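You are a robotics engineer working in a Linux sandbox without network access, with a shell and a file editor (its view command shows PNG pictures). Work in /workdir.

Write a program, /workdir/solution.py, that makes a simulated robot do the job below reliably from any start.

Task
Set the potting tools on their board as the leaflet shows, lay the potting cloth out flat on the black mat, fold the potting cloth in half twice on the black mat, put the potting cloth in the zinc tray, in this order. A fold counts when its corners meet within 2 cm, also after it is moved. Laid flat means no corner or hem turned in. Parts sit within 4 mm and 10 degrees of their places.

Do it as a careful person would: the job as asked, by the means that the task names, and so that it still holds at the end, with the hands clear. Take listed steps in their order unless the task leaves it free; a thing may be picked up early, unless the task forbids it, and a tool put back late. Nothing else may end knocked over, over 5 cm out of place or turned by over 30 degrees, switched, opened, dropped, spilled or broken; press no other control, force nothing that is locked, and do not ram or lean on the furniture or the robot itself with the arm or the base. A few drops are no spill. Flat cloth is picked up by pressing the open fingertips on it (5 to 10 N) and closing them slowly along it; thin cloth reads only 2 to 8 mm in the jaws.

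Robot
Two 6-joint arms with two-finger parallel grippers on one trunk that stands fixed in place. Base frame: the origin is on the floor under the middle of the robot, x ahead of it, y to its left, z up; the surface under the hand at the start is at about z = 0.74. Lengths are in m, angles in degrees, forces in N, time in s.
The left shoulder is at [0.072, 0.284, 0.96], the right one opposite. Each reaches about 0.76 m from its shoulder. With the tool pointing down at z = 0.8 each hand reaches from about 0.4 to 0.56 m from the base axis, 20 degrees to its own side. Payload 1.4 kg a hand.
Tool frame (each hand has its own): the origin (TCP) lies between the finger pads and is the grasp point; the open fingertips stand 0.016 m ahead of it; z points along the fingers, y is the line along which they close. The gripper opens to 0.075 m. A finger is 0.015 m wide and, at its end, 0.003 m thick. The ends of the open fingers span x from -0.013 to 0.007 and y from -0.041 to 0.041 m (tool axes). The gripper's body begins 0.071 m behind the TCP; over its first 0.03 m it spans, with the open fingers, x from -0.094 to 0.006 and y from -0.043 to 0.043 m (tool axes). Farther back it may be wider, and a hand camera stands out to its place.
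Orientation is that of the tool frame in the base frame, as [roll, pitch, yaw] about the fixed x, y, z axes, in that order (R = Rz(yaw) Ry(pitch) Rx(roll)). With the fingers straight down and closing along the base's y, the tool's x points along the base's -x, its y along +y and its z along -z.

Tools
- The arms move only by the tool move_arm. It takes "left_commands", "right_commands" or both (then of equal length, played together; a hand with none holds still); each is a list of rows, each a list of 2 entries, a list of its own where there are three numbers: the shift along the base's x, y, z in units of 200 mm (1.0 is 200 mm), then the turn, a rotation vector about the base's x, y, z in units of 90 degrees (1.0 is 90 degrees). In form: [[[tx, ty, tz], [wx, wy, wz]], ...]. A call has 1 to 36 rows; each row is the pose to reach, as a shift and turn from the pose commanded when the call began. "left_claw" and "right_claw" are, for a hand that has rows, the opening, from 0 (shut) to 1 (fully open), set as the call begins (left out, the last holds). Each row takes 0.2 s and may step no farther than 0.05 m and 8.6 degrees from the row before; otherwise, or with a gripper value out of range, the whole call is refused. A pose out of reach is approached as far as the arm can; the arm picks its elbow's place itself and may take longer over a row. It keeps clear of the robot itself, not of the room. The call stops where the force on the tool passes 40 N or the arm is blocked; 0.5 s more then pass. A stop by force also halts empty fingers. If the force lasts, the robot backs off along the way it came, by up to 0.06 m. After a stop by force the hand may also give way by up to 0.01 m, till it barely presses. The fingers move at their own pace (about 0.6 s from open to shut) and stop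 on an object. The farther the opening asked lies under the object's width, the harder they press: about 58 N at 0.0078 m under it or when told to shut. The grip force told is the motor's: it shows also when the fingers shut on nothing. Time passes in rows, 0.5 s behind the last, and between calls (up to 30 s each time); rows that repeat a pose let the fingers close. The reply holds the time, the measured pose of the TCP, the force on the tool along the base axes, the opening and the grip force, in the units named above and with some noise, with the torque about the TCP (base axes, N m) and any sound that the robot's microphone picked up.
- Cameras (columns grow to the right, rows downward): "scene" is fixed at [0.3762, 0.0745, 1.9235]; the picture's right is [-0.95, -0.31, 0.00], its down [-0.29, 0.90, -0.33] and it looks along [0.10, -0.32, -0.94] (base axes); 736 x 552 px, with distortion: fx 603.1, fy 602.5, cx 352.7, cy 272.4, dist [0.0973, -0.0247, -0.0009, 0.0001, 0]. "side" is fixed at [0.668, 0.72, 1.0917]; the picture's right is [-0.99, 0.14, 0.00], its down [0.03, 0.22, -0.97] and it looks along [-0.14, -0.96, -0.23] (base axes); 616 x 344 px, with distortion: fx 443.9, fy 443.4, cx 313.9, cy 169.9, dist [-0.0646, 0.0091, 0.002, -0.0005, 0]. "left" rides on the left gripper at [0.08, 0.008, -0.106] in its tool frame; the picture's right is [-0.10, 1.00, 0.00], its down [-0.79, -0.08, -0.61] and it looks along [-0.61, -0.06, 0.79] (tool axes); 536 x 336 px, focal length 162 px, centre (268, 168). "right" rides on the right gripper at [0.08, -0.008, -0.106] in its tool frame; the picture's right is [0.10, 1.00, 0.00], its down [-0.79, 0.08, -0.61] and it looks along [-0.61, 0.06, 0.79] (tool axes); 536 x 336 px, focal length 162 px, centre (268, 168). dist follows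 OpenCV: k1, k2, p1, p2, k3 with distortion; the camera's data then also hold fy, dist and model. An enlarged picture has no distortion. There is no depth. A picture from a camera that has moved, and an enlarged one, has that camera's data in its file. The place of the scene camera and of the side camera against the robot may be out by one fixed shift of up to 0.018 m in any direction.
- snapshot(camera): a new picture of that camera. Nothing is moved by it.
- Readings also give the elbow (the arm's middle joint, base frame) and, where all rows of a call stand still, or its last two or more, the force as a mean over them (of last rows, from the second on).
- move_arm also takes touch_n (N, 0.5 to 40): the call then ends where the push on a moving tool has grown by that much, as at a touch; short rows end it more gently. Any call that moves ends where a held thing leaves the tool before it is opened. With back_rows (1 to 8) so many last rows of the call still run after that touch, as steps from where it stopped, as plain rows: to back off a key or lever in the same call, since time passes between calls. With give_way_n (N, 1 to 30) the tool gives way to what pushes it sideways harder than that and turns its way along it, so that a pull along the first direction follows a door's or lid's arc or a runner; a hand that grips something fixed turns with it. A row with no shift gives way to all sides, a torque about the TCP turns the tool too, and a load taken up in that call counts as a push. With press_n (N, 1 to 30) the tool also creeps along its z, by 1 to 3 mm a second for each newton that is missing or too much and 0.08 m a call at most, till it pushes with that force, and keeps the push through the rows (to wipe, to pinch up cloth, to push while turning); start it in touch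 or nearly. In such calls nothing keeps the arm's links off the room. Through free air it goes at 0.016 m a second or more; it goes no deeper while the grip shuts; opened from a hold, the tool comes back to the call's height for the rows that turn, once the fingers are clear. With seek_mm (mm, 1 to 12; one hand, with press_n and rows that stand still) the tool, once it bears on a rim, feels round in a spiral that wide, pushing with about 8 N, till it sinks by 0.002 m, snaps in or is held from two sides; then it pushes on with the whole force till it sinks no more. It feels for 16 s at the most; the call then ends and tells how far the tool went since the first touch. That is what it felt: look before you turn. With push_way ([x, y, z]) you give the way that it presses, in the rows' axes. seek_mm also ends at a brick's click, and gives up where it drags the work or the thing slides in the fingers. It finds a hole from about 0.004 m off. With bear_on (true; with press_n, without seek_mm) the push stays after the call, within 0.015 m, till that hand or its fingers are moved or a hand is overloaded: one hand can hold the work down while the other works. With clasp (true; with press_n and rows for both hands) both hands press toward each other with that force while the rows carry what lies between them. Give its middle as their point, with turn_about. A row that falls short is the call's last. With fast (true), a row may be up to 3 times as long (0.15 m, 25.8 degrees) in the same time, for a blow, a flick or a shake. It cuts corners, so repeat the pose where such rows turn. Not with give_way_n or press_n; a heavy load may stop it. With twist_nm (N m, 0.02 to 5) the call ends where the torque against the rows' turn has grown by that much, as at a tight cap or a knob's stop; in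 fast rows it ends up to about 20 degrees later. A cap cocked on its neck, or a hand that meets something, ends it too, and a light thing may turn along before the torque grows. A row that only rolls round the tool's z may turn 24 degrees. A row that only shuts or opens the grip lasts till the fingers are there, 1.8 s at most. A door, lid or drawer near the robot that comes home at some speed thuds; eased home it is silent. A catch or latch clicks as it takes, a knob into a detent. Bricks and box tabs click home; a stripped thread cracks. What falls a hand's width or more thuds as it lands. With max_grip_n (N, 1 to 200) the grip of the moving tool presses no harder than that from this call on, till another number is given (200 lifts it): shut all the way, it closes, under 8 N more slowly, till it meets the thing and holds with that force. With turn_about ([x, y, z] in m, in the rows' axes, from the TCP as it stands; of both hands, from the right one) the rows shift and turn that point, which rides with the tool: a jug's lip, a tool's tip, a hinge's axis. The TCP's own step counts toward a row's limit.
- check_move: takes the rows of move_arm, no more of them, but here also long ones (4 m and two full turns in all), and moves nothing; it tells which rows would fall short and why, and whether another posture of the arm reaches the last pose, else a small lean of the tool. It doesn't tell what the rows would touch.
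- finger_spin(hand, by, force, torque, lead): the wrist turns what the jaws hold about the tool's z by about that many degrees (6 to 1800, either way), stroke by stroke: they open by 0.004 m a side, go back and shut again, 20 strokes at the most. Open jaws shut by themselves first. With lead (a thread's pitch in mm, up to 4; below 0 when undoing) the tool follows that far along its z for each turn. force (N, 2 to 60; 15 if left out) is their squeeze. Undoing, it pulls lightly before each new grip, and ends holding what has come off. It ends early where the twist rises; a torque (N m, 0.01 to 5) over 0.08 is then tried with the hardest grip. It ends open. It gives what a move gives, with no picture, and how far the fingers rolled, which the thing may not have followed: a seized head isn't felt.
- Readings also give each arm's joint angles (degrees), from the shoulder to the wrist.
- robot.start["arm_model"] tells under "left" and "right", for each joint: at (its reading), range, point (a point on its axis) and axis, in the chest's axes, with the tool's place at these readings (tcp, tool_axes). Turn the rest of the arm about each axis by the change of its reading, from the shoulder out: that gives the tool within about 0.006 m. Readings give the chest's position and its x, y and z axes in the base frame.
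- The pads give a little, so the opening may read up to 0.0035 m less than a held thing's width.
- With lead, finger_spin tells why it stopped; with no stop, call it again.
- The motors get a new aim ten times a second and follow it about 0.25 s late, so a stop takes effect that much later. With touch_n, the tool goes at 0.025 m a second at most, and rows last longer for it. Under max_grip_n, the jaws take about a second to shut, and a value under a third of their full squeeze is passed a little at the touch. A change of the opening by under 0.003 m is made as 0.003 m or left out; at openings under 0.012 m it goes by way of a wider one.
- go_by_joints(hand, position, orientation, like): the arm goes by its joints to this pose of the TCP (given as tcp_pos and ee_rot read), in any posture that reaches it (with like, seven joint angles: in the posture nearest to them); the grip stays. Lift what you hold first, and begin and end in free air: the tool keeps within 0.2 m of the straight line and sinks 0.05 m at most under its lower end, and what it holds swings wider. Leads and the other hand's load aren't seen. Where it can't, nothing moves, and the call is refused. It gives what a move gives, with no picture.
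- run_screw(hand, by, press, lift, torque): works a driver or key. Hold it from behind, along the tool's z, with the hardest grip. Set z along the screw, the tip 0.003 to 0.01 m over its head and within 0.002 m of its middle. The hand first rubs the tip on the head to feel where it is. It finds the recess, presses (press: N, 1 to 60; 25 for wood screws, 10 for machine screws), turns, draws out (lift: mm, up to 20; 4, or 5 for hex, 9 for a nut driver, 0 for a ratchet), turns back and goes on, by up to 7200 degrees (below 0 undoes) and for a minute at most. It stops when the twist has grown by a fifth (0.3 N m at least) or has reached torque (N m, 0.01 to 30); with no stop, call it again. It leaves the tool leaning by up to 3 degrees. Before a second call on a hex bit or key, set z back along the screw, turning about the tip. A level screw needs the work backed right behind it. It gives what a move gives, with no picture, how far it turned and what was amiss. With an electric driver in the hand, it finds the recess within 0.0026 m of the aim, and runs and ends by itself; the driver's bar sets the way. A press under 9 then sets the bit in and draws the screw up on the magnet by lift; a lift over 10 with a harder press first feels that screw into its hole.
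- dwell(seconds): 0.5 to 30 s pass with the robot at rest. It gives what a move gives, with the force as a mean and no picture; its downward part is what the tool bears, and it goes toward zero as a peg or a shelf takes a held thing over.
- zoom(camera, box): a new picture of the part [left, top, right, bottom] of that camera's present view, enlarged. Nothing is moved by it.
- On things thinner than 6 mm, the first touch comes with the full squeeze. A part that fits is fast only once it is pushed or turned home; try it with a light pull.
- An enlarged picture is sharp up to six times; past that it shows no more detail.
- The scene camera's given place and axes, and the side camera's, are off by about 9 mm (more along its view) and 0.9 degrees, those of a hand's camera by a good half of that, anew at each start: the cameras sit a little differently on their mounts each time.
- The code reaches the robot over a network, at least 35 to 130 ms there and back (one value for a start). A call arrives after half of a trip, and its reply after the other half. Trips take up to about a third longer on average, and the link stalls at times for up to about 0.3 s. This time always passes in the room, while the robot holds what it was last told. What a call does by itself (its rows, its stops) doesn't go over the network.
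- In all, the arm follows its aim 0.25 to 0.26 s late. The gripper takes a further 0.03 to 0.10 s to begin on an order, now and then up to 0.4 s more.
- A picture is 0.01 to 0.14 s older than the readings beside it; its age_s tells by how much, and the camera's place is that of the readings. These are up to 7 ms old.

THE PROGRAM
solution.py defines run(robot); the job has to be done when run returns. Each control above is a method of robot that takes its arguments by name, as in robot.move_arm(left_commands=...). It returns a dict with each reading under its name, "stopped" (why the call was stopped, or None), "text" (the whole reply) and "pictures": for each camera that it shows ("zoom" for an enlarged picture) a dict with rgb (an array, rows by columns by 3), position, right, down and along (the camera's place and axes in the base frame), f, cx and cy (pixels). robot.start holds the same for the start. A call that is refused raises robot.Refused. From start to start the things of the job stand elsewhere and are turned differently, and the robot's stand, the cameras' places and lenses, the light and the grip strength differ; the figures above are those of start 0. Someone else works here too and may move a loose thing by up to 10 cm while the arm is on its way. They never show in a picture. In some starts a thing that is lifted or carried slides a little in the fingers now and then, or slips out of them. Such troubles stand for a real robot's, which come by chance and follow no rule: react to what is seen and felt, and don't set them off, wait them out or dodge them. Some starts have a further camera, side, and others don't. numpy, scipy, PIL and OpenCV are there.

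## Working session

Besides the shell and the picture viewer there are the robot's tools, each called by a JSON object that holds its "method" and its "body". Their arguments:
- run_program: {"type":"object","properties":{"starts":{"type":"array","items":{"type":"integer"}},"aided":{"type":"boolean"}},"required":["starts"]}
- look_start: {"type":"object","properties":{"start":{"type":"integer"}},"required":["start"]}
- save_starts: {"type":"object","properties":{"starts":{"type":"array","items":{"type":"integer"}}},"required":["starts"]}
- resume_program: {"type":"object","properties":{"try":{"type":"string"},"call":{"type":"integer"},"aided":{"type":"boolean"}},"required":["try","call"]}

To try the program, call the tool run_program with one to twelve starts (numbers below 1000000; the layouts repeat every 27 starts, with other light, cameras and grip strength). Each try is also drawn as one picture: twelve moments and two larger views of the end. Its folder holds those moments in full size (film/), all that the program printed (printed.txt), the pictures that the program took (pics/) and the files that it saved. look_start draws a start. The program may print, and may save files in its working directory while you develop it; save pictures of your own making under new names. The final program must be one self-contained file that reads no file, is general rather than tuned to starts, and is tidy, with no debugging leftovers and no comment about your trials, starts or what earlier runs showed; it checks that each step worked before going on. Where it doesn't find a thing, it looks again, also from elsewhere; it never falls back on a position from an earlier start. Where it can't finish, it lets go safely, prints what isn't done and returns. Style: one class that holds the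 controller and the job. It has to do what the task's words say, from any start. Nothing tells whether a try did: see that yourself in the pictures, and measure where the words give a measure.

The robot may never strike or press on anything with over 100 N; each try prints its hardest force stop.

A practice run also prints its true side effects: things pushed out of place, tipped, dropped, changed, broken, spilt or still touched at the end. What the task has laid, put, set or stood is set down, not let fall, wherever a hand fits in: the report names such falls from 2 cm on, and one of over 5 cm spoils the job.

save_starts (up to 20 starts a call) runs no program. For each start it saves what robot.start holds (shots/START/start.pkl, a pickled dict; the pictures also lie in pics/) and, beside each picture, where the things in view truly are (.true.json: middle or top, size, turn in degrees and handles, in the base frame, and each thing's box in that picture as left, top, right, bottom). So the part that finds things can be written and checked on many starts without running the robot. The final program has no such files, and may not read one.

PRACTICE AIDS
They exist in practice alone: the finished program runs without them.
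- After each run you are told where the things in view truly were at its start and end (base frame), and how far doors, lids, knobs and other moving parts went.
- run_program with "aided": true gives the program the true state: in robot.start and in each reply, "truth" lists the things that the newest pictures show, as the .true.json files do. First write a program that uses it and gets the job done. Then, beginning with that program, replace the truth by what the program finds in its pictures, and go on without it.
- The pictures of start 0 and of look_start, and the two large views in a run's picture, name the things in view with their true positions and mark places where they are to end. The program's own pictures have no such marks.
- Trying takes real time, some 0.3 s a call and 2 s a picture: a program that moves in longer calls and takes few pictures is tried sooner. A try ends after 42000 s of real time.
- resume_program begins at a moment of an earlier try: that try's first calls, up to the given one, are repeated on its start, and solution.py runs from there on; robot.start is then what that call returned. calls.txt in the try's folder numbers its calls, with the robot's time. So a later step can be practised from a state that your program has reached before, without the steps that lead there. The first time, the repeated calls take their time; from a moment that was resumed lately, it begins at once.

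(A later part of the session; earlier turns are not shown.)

{"method": "resume_program", "body": {"try": "040_start1", "call": 754, "aided": true}}

```text
start 1: the program ran to its end; ended at 1391 s after 108 calls; force stops 0; side effects: none; picture: runs/042_start1/film.png
truly, at the start (base frame, m): tool board middle [0.442, 0.427, 0.751], turned -147.0 degrees; red mini spade middle [0.462, -0.362, 0.753], turned -13.0 degrees; yellow mini rake middle [0.497, -0.204, 0.754], turned -13.0 degrees; blue mini brush middle [0.448, -0.414, 0.753], turned -13.0 degrees; purple mini dibber middle [0.484, -0.256, 0.753], turned -13.0 degrees; white mini fork middle [0.474, -0.309, 0.753], turned -13.0 degrees; squeeze bottle middle [0.593, -0.374, 0.807], turned -103.0 degrees; air blower middle [0.576, -0.446, 0.8], turned -103.0 degrees; sealed powder tub middle [0.609, -0.302, 0.767], turned -103.0 degrees; twine spool middle [0.625, -0.23, 0.769], turned -103.0 degrees; potting cloth middle [0.44, 0.089, 0.764], its own corners [[0.339, 0.162, 0.743], [0.428, 0.092, 0.743], [0.546, 0.012, 0.743], [0.366, 0.131, 0.77]], 20% lying open; black mat top [0.436, 0.1, 0.742], turned -90.0 degrees; kit tray top [0.518, -0.319, 0.744], turned -103.0 degrees; zinc tray middle [0.518, -0.319, 0.748], turned -103.0 degrees
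truly, at the end (base frame, m): tool board middle [0.406, 0.495, 0.751], turned -148.0 degrees; red mini spade middle [0.332, 0.625, 0.763], turned -148.0 degrees; yellow mini rake middle [0.355, 0.591, 0.765], turned -148.0 degrees; blue mini brush middle [0.375, 0.557, 0.764], turned -148.0 degrees; purple mini dibber middle [0.396, 0.527, 0.764], turned -148.0 degrees; white mini fork middle [0.415, 0.489, 0.764], turned -148.0 degrees; squeeze bottle middle [0.514, 0.404, 0.813], turned -146.0 degrees; air blower middle [0.444, 0.359, 0.806], turned -146.0 degrees; sealed powder tub middle [0.478, 0.462, 0.773], turned -147.0 degrees; twine spool middle [0.407, 0.416, 0.774], turned -146.0 degrees; potting cloth middle [0.418, 0.034, 0.746], its own corners [[0.432, 0.149, 0.743], [0.455, 0.154, 0.748], [0.461, 0.153, 0.748], [0.457, 0.151, 0.743]], 27% lying open; black mat top [0.436, 0.1, 0.742], turned -90.0 degrees; kit tray top [0.505, -0.358, 0.744], turned -103.0 degrees
```

```bash
cd /workdir; grep -v "board share\|tray score" runs/042_start1/dev.txt | cut -c1-200; cat fm.py
```

```text
restored /workdir/runs/040_start1/ck_754.pkl 0.0006572595368400385
STRIP 000_strip share 0.514 flaw 2 [380, 190, 380, 191] [2, 2, 2, 1] 1 facing -131 here 1.5/1.2 best 0.9/0.8 swing 29 by [-0.014 -0.04 ] {'03': [-1, -3, -1], '12': [-2, 1, -2]}
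   stroke left [-47. -77.   0.] 19 [[0, -1, 6], [0, 0, 5], [-44, -70, 6]]
STRIP 001_strip share 0.513 flaw 2 [380, 189, 380, 190] [2, 1, 1, 2] 1 facing -115 here 1.0/0.7 best 0.8/0.8 swing 20 by [ 0.006 -0.034] {'03': [0, -2, -1], '12': [-2, 0, -1]}
   shift left [-3.6  1.4] 0.99 known 0.69
   shift right [1.4 0.6] 0.99 known 0.83
   pinch left lean 24 0.0059 [[1, -2, 6], [1, -1, 5], [-1, 0, 5]]
   pinch right lean 24 0.0035 [[1, 1, 6], [1, 0, 5], [2, -1, 5]]
   pinched z 18 [[-168, 85, 2], [163, 91, 4], [164, 90, 2], [-168, 83, 1]] MAX 2
cam [-0.193  1.273  1.286]
   lift z 63 [[-145, 87, 2], [147, 90, 4], [148, 88, 3], [-145, 85, 1]] MAX 2
   lift z 102 [[-111, 90, 2], [116, 93, 3], [117, 91, 2], [-111, 88, 1]] MAX 2
   lift z 133 [[-70, 95, 3], [72, 97, 2], [73, 96, 1], [-70, 93, 1]] MAX 3
   lift z 163 [[-31, 94, 2], [30, 95, 2], [32, 94, 1], [-30, 91, 1]] MAX 64
   lift z 192 [[-9, 97, 22], [12, 103, 32], [5, 96, 21], [0, 93, 21]] MAX 25
   lift z 220 [[-10, 90, 47], [12, 97, 56], [5, 90, 46], [1, 86, 45]] MAX 26
swing 0.8989568581708225
ROUTE C 1
   up z 220 [[-2, 82, 46], [35, 95, 61], [20, 89, 46], [11, 87, 45]] MAX 43
no plan inf
   0 z 220 [[-7, 82, 46], [36, 93, 61], [18, 90, 46], [4, 88, 45]] MAX 48
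   1 z 181 [[11, 90, 7], [47, 99, 32], [32, 94, 11], [26, 88, 8]] MAX 45
   2 z 163 [[-28, 97, 2], [28, 87, 1], [-4, 95, 1], [-18, 90, 1]] MAX 59
   3 z 151 [[-57, 94, 1], [-14, 99, 1], [-40, 94, 1], [-52, 89, 1]] MAX 43
   4 z 128 [[-89, 96, 2], [-48, 103, 1], [-72, 98, 1], [-84, 93, 1]] MAX 42
   5 z 92 [[-126, 93, 2], [-85, 103, 1], [-109, 96, 1], [-120, 91, 1]] MAX 42
   6 z 33 [[-157, 93, 2], [-122, 103, 1], [-143, 96, 1], [-155, 92, 1]] MAX 37
   7 z 16 [[-160, 98, 2], [-131, 105, 1], [-151, 98, 1], [-159, 96, 1]] MAX 30
ROUTE C -1
   up z 224 [[11, 83, 49], [31, 96, 67], [31, 90, 49], [20, 83, 46]] MAX 30
   0 z 198 [[-4, 92, 27], [18, 93, 40], [17, 92, 26], [3, 89, 26]] MAX 26
   1 z 187 [[-6, 77, 10], [8, 78, 20], [3, 77, 7], [0, 74, 7]] MAX 18
   2 z 166 [[11, 94, 1], [30, 94, 5], [35, 92, 1], [31, 86, 1]] MAX 24
   3 z 148 [[49, 91, 1], [67, 91, 3], [72, 89, 2], [67, 83, 1]] MAX 23
   4 z 128 [[71, 88, 1], [88, 89, 6], [93, 85, 5], [89, 81, 3]] MAX 22
   5 z 94 [[103, 88, 1], [120, 88, 7], [125, 85, 6], [120, 80, 4]] MAX 22
   6 z 34 [[148, 81, 1], [161, 81, 7], [169, 76, 7], [165, 72, 4]] MAX 22
   7 z 17 [[146, 89, 1], [157, 90, 7], [165, 87, 7], [160, 81, 4]] MAX 20
ROUTE C 1
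no plan inf
   laid z 17 [[146, 89, 1], [157, 90, 7], [165, 87, 7], [160, 81, 4]] MAX 20
ROUTE C -1
   laid z 18 [[131, 104, 1], [154, 98, 6], [159, 95, 5], [154, 95, 1]] MAX 30
FOLD 004_fold2 share 0.258 {'01': [23, 5, 5], '02': [29, 4, 5], '03': [25, 2, 0], '12': [6, -1, 0], '13': [2, -3, -5], '23': [-4, -2, -5]} top 0.766 t 1390 n 862
real {'snapshot': 26, 'zoom': 15, 'go_by_joints': 13, 'move_arm': 273, 'move_armP': 38} cpu 11
import sys,glob,os
from tools_m import montage
d=sorted(glob.glob('/workdir/runs/*'));k=os.path.basename(d[-1])[:3] if len(sys.argv)<4 else sys.argv[3]
ds=[x for x in d if os.path.basename(x).startswith(k)]
cols=int(sys.argv[1]) if len(sys.argv)>1 else 3; sc=float(sys.argv[2]) if len(sys.argv)>2 else .7
F=[];L=[]
for x in ds:
    print('==',x[14:]);print(open(x+'/dev.txt').read()[-(9000//len(ds)):])
    f=sorted(glob.glob(x+'/f_*.png'));F+=f;L+=['\n\n'+x[18:]]*len(f)
print(len(F),'frames')
if F: montage(F,'/workdir/tmp/m.png',cols,sc,L)
```

```bash
cd /workdir && cat > mf.py <<'EOF'
import sys,cv2,numpy as np
cols,h=int(sys.argv[1]),int(sys.argv[2]);crop=float(sys.argv[3])
I=[cv2.imread(f) for f in sys.argv[4:]]
I=[i[:,int(i.shape[1]*(1-crop)/2):int(i.shape[1]*(1+crop)/2)] for i in I];w=int(I[0].shape[1]*h/I[0].shape[0])
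I=[cv2.resize(i,(w,h),interpolation=cv2.INTER_CUBIC) for i in I];I+=[0*I[0]]*(-len(I)%cols)
M=np.vstack([np.hstack(I[k:k+cols]) for k in range(0,len(I),cols)]);cv2.imwrite('tmp/m.png',(255*(M/255)**.7).astype(np.uint8))
EOF
python mf.py 4 300 .7 runs/042_start1/f_0*.png
```

```text
(no output)
```

View /workdir/tmp/m.png

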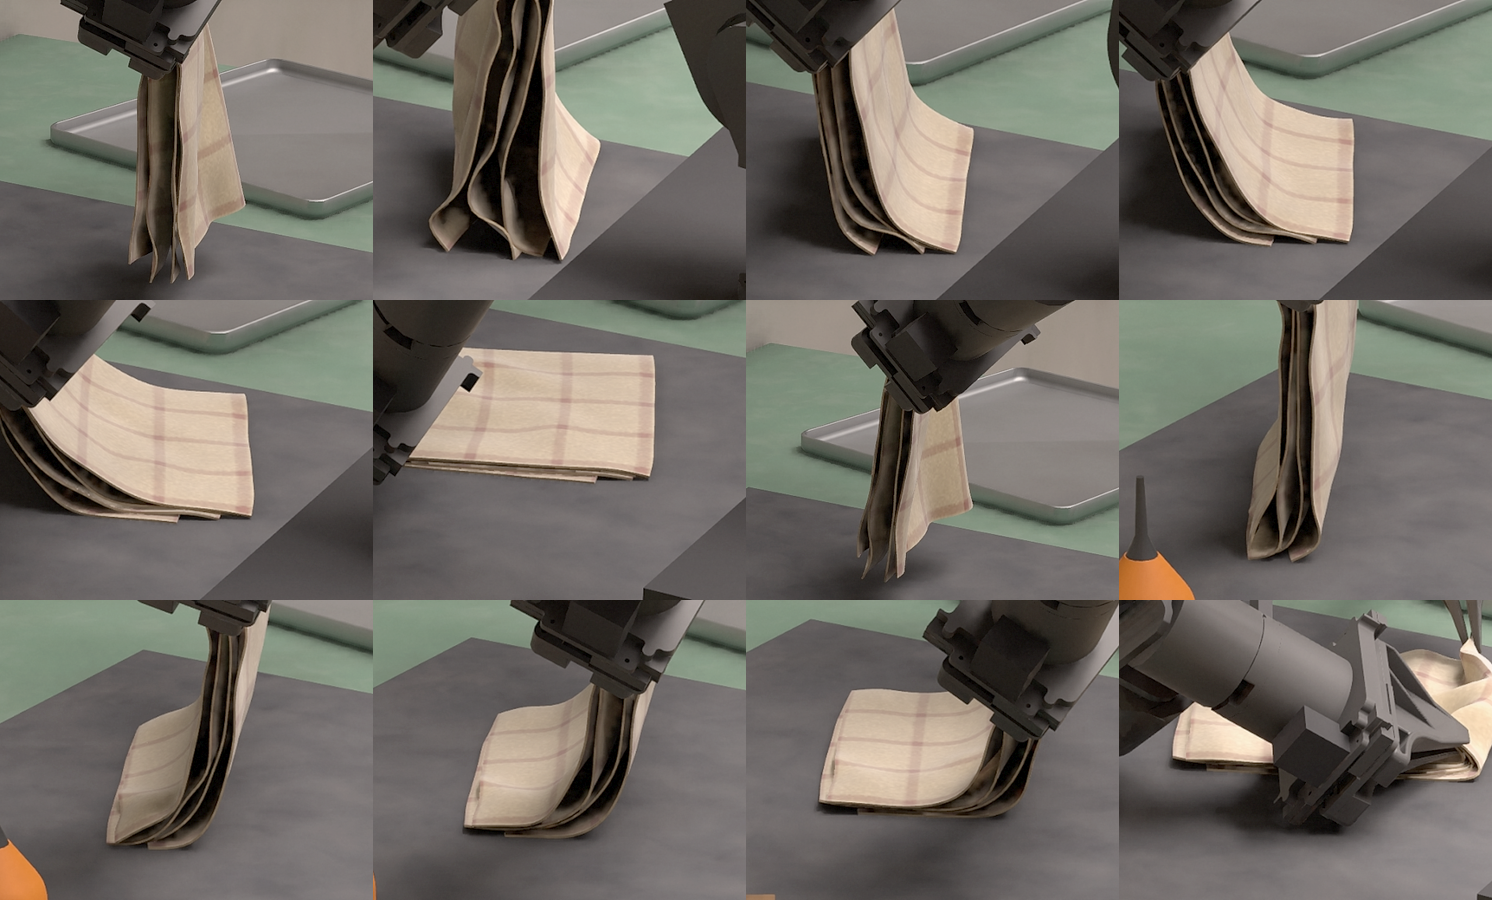

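```bash
cd /workdir
cat > exp/q3.py <<'EOF'
L=HALF_SIDE
C=[(-.24,.2),(-.22,.18),(-.14,.15),(-.105,.129),(-.065,.094),(-.02,.035),(0,.008)]
V=[('drag',[(C,.03),([(.04,.008)],.03),([(.08,.008)],.03)]),
 ('jerk',[(C,.03),([(.08,.008)],.1)]),
 ('fast',[(C[:1],.03),([(-.1,.16),(0,.08),(.06,.012)],.14)]),
 ('fast2',[(C[:1],.03),([(-.12,.12),(-.02,.03),(0.0,.008)],.14)]),
 ('nodrag',[([(-.17,.2),(-.17,.165),(-.14,.15),(-.1,.11),(-.025,.03),(0,.008)],.03)]),
 ('closedlow',[([(s,z+dz/2,0,dz) for (s,z),dz in zip(C,(.1,.1,.1,.09,.08,.05,0))],.03)]),
 ('openlow',[([(s,z+dz/2,0,-dz) for (s,z),dz in zip(C,(.1,.1,.1,.09,.08,.05,0))],.03)]),
 ('wiggle',[([(s,z,w) for (s,z),w in zip(C,(0,0,.03,-.03,.03,-.03,0))],.03)]),
 ('pump',[(C[:5],.03),([(-.06,.13),(-.05,.09),(-.04,.13),(-.03,.09),(-.02,.13),(-.01,.09)],.04),([(.04,.035),(.06,.008)],.03)]),
 ('toclosed',[([(s,z,-(s+.1)*.6) for (s,z) in C],.03)]),
 ('toopen',[([(s,z,(s+.1)*.6) for (s,z) in C],.03)]),
 ('taut',[([(s,z,0,0,.015) for (s,z) in C],.03)]),
 ('slack',[([(s,z,0,0,e) for (s,z),e in zip(C,(-.02,-.02,-.02,-.02,-.02,-.01,0))],.03)]),
 ]
def run(robot):
    j=restore(robot)
    guarded(body,j);times(j)
def body(j):
    v,st=j.arrange_strip(j.closed);p=j.second_folds(v,st)[0];g=p.grip;poses=g.poses
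    def rel(tag):
        j.robot.snapshot(camera='left');C=true_corners(j)+np.r_[offset(j),0];m=(j.tip('left')+j.tip('right'))/2
        log('  ',tag,'s %d z %d'%((m[:2]-end)@p.way*1e3,(m[2]-MAT_Z)*1e3),[[int((c-m)[:2]@p.way*1e3),int((c-m)[:2]@g.u*1e3),int((c[2]-.742)*1e3)] for c in C[[0,3,2,1]]],'MAX %d'%max(misfit(j).values()))
    end=p.middle+p.way*(HALF_SIDE/2-RIDGE)
    for h,T in poses.items(): j.travel(h,shifted(T,.06*UP),FOLD_GAP,still=2)
    shifts={h:j.cloth_shift(h,v,apply(T,FINGERTIP)[:2]) for h,T in poses.items()}
    j.pinch({h:shifted(T,lift_to(shifts[h],0.)) for h,T in poses.items()},FOLD_GAP,.012,.003);rel('pinched')
    def go(route,step=.03):
        route=[(*r,0,0,0)[:5] for r in route]
        R={h:[np.r_[end+s*p.way+(w+SIDE[h]*(math.sqrt(g.reach**2-dz**2/4)+e))*g.u,MAT_Z+z+SIDE[h]*dz/2] for s,z,w,dz,e in route] for h in HANDS}
        plans,c=j.plan_routes({h:j.where(h) for h in HANDS},R,{h:[turn(math.asin(r[3]/2/g.reach)*np.cross(lift_to(g.u,0.),UP))@poses[h][:3,:3] for r in route] for h in HANDS},creased=True)
        if c>=50: return log('no plan',c)
        if step>.05:
            plans={h:[min(plans[h],key=lambda T:norm(apply(T,FINGERTIP)-x)) for x in R[h]] for h in HANDS};t=j.reading['clock']
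            j.play({h:list(j.angles_for(h,np.array(plans[h]))[0]) for h in HANDS},fast=True);log('   took %.1f'%(j.reading['clock']-t))
        else: j.follow(plans,step,free=False)
    go([((g.middle-end)@p.way,.22,(g.middle-end)@g.u)])
    for name,parts in V:
        go([(-.1,.21)])
        for route,step in parts: go(route,step);rel(name)
    j.release_crease(HANDS);v=folded_view(j,'fold2')
EOF
./mk.sh clib ilib plib q3
```

```text
(no output)
```

{"method": "resume_program", "body": {"try": "040_start1", "call": 754, "aided": true}}

```text
start 1: the program ran to its end; ended at 1442 s after 97 calls; force stops 0; side effects: none; picture: runs/043_start1/film.png
truly, at the start (base frame, m): tool board middle [0.442, 0.427, 0.751], turned -147.0 degrees; red mini spade middle [0.462, -0.362, 0.753], turned -13.0 degrees; yellow mini rake middle [0.497, -0.204, 0.754], turned -13.0 degrees; blue mini brush middle [0.448, -0.414, 0.753], turned -13.0 degrees; purple mini dibber middle [0.484, -0.256, 0.753], turned -13.0 degrees; white mini fork middle [0.474, -0.309, 0.753], turned -13.0 degrees; squeeze bottle middle [0.593, -0.374, 0.807], turned -103.0 degrees; air blower middle [0.576, -0.446, 0.8], turned -103.0 degrees; sealed powder tub middle [0.609, -0.302, 0.767], turned -103.0 degrees; twine spool middle [0.625, -0.23, 0.769], turned -103.0 degrees; potting cloth middle [0.44, 0.089, 0.764], its own corners [[0.339, 0.162, 0.743], [0.428, 0.092, 0.743], [0.546, 0.012, 0.743], [0.366, 0.131, 0.77]], 20% lying open; black mat top [0.436, 0.1, 0.742], turned -90.0 degrees; kit tray top [0.518, -0.319, 0.744], turned -103.0 degrees; zinc tray middle [0.518, -0.319, 0.748], turned -103.0 degrees
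truly, at the end (base frame, m): tool board middle [0.406, 0.495, 0.751], turned -148.0 degrees; red mini spade middle [0.332, 0.625, 0.763], turned -148.0 degrees; yellow mini rake middle [0.355, 0.591, 0.765], turned -148.0 degrees; blue mini brush middle [0.375, 0.557, 0.764], turned -148.0 degrees; purple mini dibber middle [0.396, 0.527, 0.764], turned -148.0 degrees; white mini fork middle [0.415, 0.489, 0.764], turned -148.0 degrees; squeeze bottle middle [0.514, 0.404, 0.813], turned -146.0 degrees; air blower middle [0.444, 0.359, 0.806], turned -146.0 degrees; sealed powder tub middle [0.478, 0.462, 0.773], turned -147.0 degrees; twine spool middle [0.407, 0.416, 0.774], turned -146.0 degrees; potting cloth middle [0.405, 0.052, 0.746], its own corners [[0.361, 0.172, 0.745], [0.39, 0.166, 0.743], [0.376, 0.174, 0.743], [0.362, 0.171, 0.743]], 27% lying open; black mat top [0.436, 0.1, 0.742], turned -90.0 degrees; kit tray top [0.505, -0.358, 0.744], turned -103.0 degrees
```

```bash
cd /workdir; grep -v "board share\|tray score" runs/043_start1/dev.txt | cut -c1-200
```

```text
restored /workdir/runs/040_start1/ck_754.pkl 0.0006572595368400385
STRIP 000_strip share 0.514 flaw 2 [380, 190, 380, 191] [2, 2, 2, 1] 1 facing -131 here 1.5/1.2 best 0.9/0.8 swing 29 by [-0.014 -0.04 ] {'03': [-1, -3, -1], '12': [-2, 1, -2]}
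   stroke left [-47. -77.   0.] 19 [[0, 0, 5], [0, 0, 5], [-44, -69, 6]]
STRIP 001_strip share 0.513 flaw 2 [379, 190, 380, 190] [2, 1, 2, 2] 1 facing -115 here 1.0/0.7 best 0.8/0.8 swing 20 by [ 0.007 -0.035] {'03': [1, -3, -1], '12': [-2, 0, -1]}
   shift left [-3.6  1.1] 0.99 known 0.69
   shift right [1.6 0.6] 0.99 known 0.83
   pinch left lean 24 0.0055 [[2, -2, 7], [2, -2, 5], [0, -1, 5]]
   pinch right lean 24 0.0036 [[2, 2, 7], [1, 1, 5], [1, 0, 5]]
   pinched s -59 z 17 [[-167, 89, 2], [-167, 87, 1], [166, 87, 2], [167, 88, 4]] MAX 3
   drag s 0 z 13 [[-165, 97, 3], [-162, 96, 2], [-160, 99, 1], [-142, 106, 1]] MAX 25
   drag s 38 z 14 [[-163, 99, 3], [-161, 98, 2], [-158, 101, 1], [-140, 108, 1]] MAX 25
   drag s 80 z 13 [[-166, 94, 3], [-163, 93, 2], [-161, 95, 1], [-144, 103, 1]] MAX 24
   jerk s -1 z 12 [[-166, 95, 3], [-165, 93, 1], [-163, 97, 1], [-143, 103, 1]] MAX 25
   took 1.3
   jerk s 83 z 12 [[-165, 90, 3], [-164, 89, 1], [-161, 92, 1], [-141, 99, 1]] MAX 26
   fast s -240 z 200 [[3, 93, 27], [13, 91, 25], [15, 96, 25], [23, 94, 33]] MAX 21
   took 2.3
   fast s 64 z 12 [[-161, 97, 2], [-159, 96, 1], [-155, 102, 1], [-136, 106, 1]] MAX 27
   fast2 s -239 z 200 [[7, 94, 27], [16, 91, 25], [19, 95, 25], [27, 93, 32]] MAX 21
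   took 1.9
   fast2 s 2 z 10 [[-166, 88, 3], [-167, 87, 1], [-158, 93, 1], [-144, 95, 1]] MAX 24
   nodrag s 0 z 12 [[-155, 104, 1], [-133, 108, 2], [-130, 111, 1], [-117, 108, 1]] MAX 38
   closedlow s 0 z 12 [[-92, 124, 1], [-70, 104, 9], [0, 117, 3], [7, 87, 1]] MAX 80
   openlow s 0 z 13 [[-145, 10, 1], [-120, -3, 1], [-127, -14, 1], [-101, -4, 1]] MAX 46
   wiggle s -1 z 13 [[-166, 87, 4], [-161, 87, 1], [-154, 87, 1], [-138, 89, 1]] MAX 28
   pump s -65 z 94 [[-125, 91, 3], [-122, 90, 1], [-117, 94, 1], [-95, 96, 1]] MAX 30
   pump s -10 z 88 [[-85, 101, 4], [-83, 100, 1], [-79, 103, 1], [-58, 104, 1]] MAX 28
   pump s 61 z 12 [[-162, 98, 4], [-160, 98, 1], [-155, 102, 1], [-134, 104, 1]] MAX 29
   toclosed s 1 z 12 [[-161, 104, 3], [-156, 105, 1], [-147, 114, 1], [-130, 114, 1]] MAX 32
   toopen s -1 z 12 [[-166, 82, 5], [-163, 76, 1], [-159, 78, 1], [-141, 77, 1]] MAX 25
   taut s 1 z 16 [[-169, 87, 4], [-169, 86, 1], [-164, 89, 1], [-141, 91, 1]] MAX 29
   slack s -1 z 11 [[-166, 95, 3], [-164, 94, 1], [-153, 103, 1], [-137, 102, 1]] MAX 30
FOLD 004_fold2 share 0.261 {'01': [29, -6, -2], '02': [15, 2, -2], '03': [1, -1, -2], '12': [-14, 8, 0], '13': [-28, 5, 0], '23': [-14, -3, 0]} top 0.767 t 1442 n 851
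real {'snapshot': 19, 'zoom': 3, 'go_by_joints': 14, 'move_arm': 455, 'move_armP': 41} cpu 16
```

```bash
cd /workdir && ls runs/043_start1/pics | head -60 | tr '\n' ' '; ls runs/042_start1/pics | tr '\n' ' '
```

```text
817_scene.json 817_scene.png 818_zoom.json 818_zoom.png 832_scene.json 832_scene.png 833_zoom.json 833_zoom.png 838_zoom.json 838_zoom.png 839_zoom.json 839_zoom.png 852_left.json 852_left.png 856_left.json 856_left.png 858_left.json 858_left.png 860_left.json 860_left.png 863_left.json 863_left.png 865_left.json 865_left.png 868_left.json 868_left.png 870_left.json 870_left.png 874_left.json 874_left.png 876_left.json 876_left.png 879_left.json 879_left.png 882_left.json 882_left.png 885_left.json 885_left.png 888_left.json 888_left.png 891_left.json 891_left.png 893_left.json 893_left.png 895_left.json 895_left.png 898_left.json 898_left.png 901_left.json 901_left.png 905_left.json 905_left.png 908_left.json 908_left.png 913_scene.json 913_scene.png 914_zoom.json 914_zoom.png 915_zoom.json 915_zoom.png 817_scene.json 817_scene.png 818_zoom.json 818_zoom.png 832_scene.json 832_scene.png 833_zoom.json 833_zoom.png 838_zoom.json 838_zoom.png 839_zoom.json 839_zoom.png 851_left.json 851_left.png 852_side.json 852_side.png 854_left.json 854_left.png 856_left.json 856_left.png 858_left.json 858_left.png 860_left.json 860_left.png 862_left.json 862_left.png 864_left.json 864_left.png 869_left.json 869_left.png 870_zoom.json 870_zoom.png 871_left.json 871_left.png 873_left.json 873_left.png 875_left.json 875_left.png 876_zoom.json 876_zoom.png 878_left.json 878_left.png 879_zoom.json 879_zoom.png 881_left.json 881_left.png 882_zoom.json 882_zoom.png 884_left.json 884_left.png 885_zoom.json 885_zoom.png 887_left.json 887_left.png 889_left.json 889_left.png 890_zoom.json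 890_zoom.png 893_left.json 893_left.png 894_zoom.json 894_zoom.png 896_left.json 896_left.png 898_left.json 898_left.png 900_left.json 900_left.png 901_zoom.json 901_zoom.png 903_left.json 903_left.png 904_zoom.json 904_zoom.png 906_left.json 906_left.png 907_zoom.json 907_zoom.png 909_left.json 909_left.png 910_zoom.json 910_zoom.png 912_left.json 912_left.png 914_left.json 914_left.png 915_zoom.json 915_zoom.png 916_left.json 916_left.png 918_left.json 918_left.png 923_scene.json 923_scene.png 924_zoom.json 924_zoom.png 925_zoom.json 925_zoom.png 
```

```bash
cd /workdir && python -c "
import cv2,numpy as np
F=['042_start1/pics/%d'%k for k in (851,856,860,864,909,914)]+['043_start1/pics/%d'%k for k in (893,856)]
I=[cv2.resize(cv2.imread('runs/%s_left.png'%f)[80:200,195:335],None,fx=2.8,fy=2.8,interpolation=cv2.INTER_CUBIC) for f in F]
cv2.imwrite('tmp/m.png',np.vstack([np.hstack(I[:4]),np.hstack(I[4:])]))"
```

```text
(no output)
```

View /workdir/tmp/m.png

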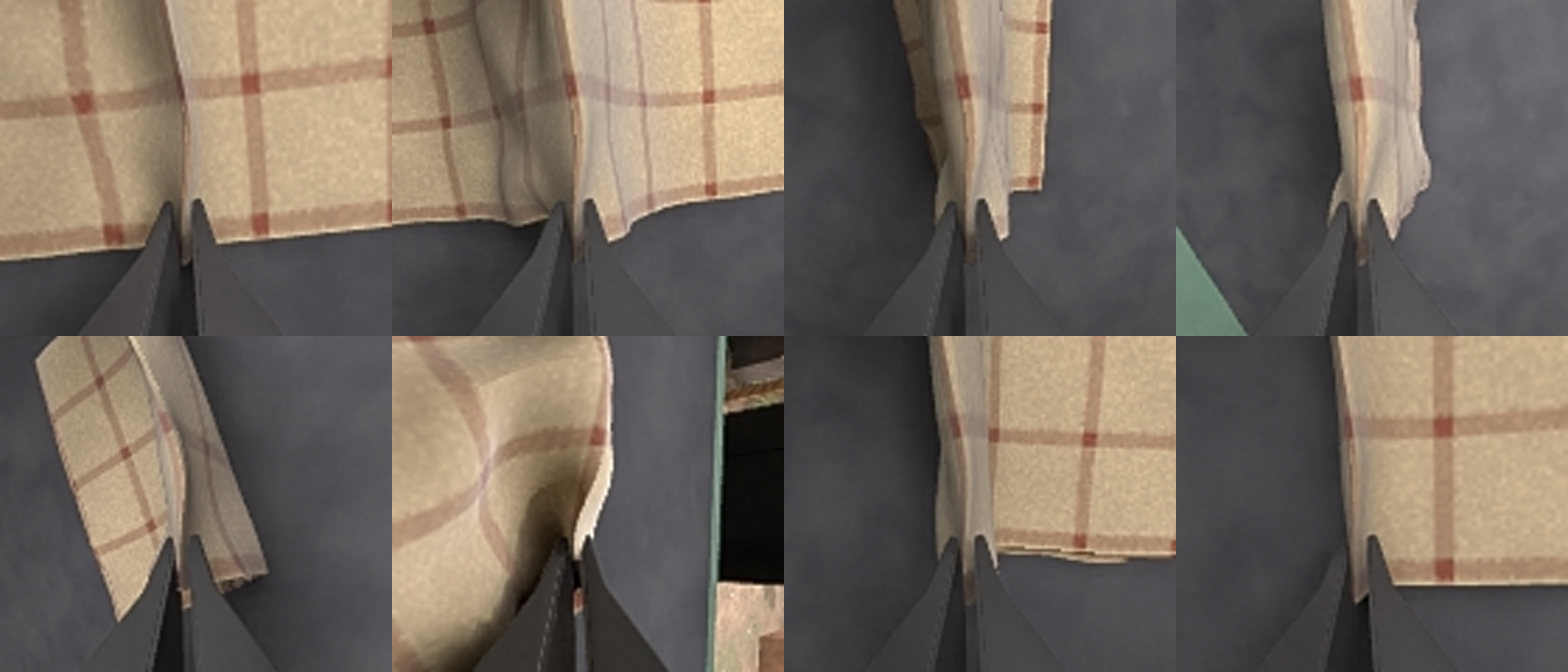

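```bash
cd /workdir && grep -H "FOLD.*fold[12]" runs/*/dev.txt | cut -c6-230; grep -H "{(0" runs/*/dev.txt | cut -c6-160 | tail -30
```

```text
035_start1/dev.txt:FOLD 009_fold1 share 0.502 {'03': [-5, -4, 3], '12': [-23, -18, -2]} top 0.772 t 1212 n 718
035_start1/dev.txt:FOLD 013_fold2 share 0.259 {'01': [23, -10, 1], '02': [18, -18, 1], '03': [-3, -1, 4], '12': [-5, -8, 0], '13': [-26, 9, 3], '23': [-21, 17, 3]} top 0.784 t 1280 n 756
035_start22/dev.txt:FOLD 014_fold1 share 0.514 {'03': [-1, -9, 1], '12': [-1, -8, 1]} top 0.759 t 1195 n 773
035_start22/dev.txt:FOLD 016_fold2 share 0.515 {'03': [-2, -9, 1], '12': [-1, -9, 1]} top 0.759 t 1217 n 790
035_start22/dev.txt:FOLD 017_fold2 share 0.515 {'03': [-2, -9, 1], '12': [-1, -9, 1]} top 0.759 t 1217 n 793
035_start7/dev.txt:FOLD 010_fold1 share 0.515 {'01': [0, -5, 10], '23': [8, 12, -6]} top 0.762 t 1638 n 1393
035_start7/dev.txt:FOLD 014_fold2 share 0.514 {'01': [1, -5, 10], '23': [9, 12, -6]} top 0.762 t 1703 n 1437
035_start7/dev.txt:FOLD 017_fold2 share 0.514 {'01': [1, -5, 10], '23': [9, 12, -6]} top 0.762 t 1754 n 1472
035_start9/dev.txt:FOLD 012_fold1 share 0.499 {'01': [-7, -13, -2], '23': [6, 7, 1]} top 0.761 t 1453 n 885
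035_start9/dev.txt:FOLD 014_fold2 share 0.499 {'01': [-8, -14, -2], '23': [6, 7, 2]} top 0.761 t 1475 n 903
035_start9/dev.txt:FOLD 015_fold2 share 0.499 {'01': [-8, -14, -2], '23': [6, 7, 2]} top 0.761 t 1475 n 906
039_start1/dev.txt:FOLD 005_fold1 share 0.511 {'03': [-4, 1, -1], '12': [-2, 3, -2]} top 0.75 t 1196 n 723
039_start1/dev.txt:FOLD 012_fold2 share 0.269 {'01': [43, 31, -2], '02': [20, 27, -2], '03': [1, -1, -2], '12': [-23, -4, 0], '13': [-42, -32, 0], '23': [-19, -28, 0]} top 0.776 t 1274 n 767
040_start1/dev.txt:FOLD 005_fold1 share 0.512 {'03': [-4, 0, -1], '12': [-1, 3, -2]} top 0.75 t 1197 n 724
040_start1/dev.txt:FOLD 014_fold2 share 0.255 {'01': [29, -12, -2], '02': [3, -5, -2], '03': [1, -2, -1], '12': [-26, 7, 0], '13': [-28, 10, 1], '23': [-2, 3, 1]} top 0.77 t 1308 n 783
041_start1/dev.txt:FOLD 004_fold2 share 0.258 {'01': [26, -5, -2], '02': [4, 0, -2], '03': [-1, -2, -2], '12': [-22, 5, 0], '13': [-27, 3, 0], '23': [-5, -2, 0]} top 0.762 t 1420 n 853
042_start1/dev.txt:FOLD 004_fold2 share 0.258 {'01': [23, 5, 5], '02': [29, 4, 5], '03': [25, 2, 0], '12': [6, -1, 0], '13': [2, -3, -5], '23': [-4, -2, -5]} top 0.766 t 1390 n 862
043_start1/dev.txt:FOLD 004_fold2 share 0.261 {'01': [29, -6, -2], '02': [15, 2, -2], '03': [1, -1, -2], '12': [-14, 8, 0], '13': [-28, 5, 0], '23': [-14, -3, 0]} top 0.767 t 1442 n 851
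025_start2/dev.txt:{(0, 3): 71}
027_start2/dev.txt:{(0, 3): 5, (1, 2): 19}
028_start2/dev.txt:{(0, 3): 5, (1, 2): 16}
028_start2/dev.txt:{(0, 1): 59, (0, 3): 40, (1, 2): 54}
```

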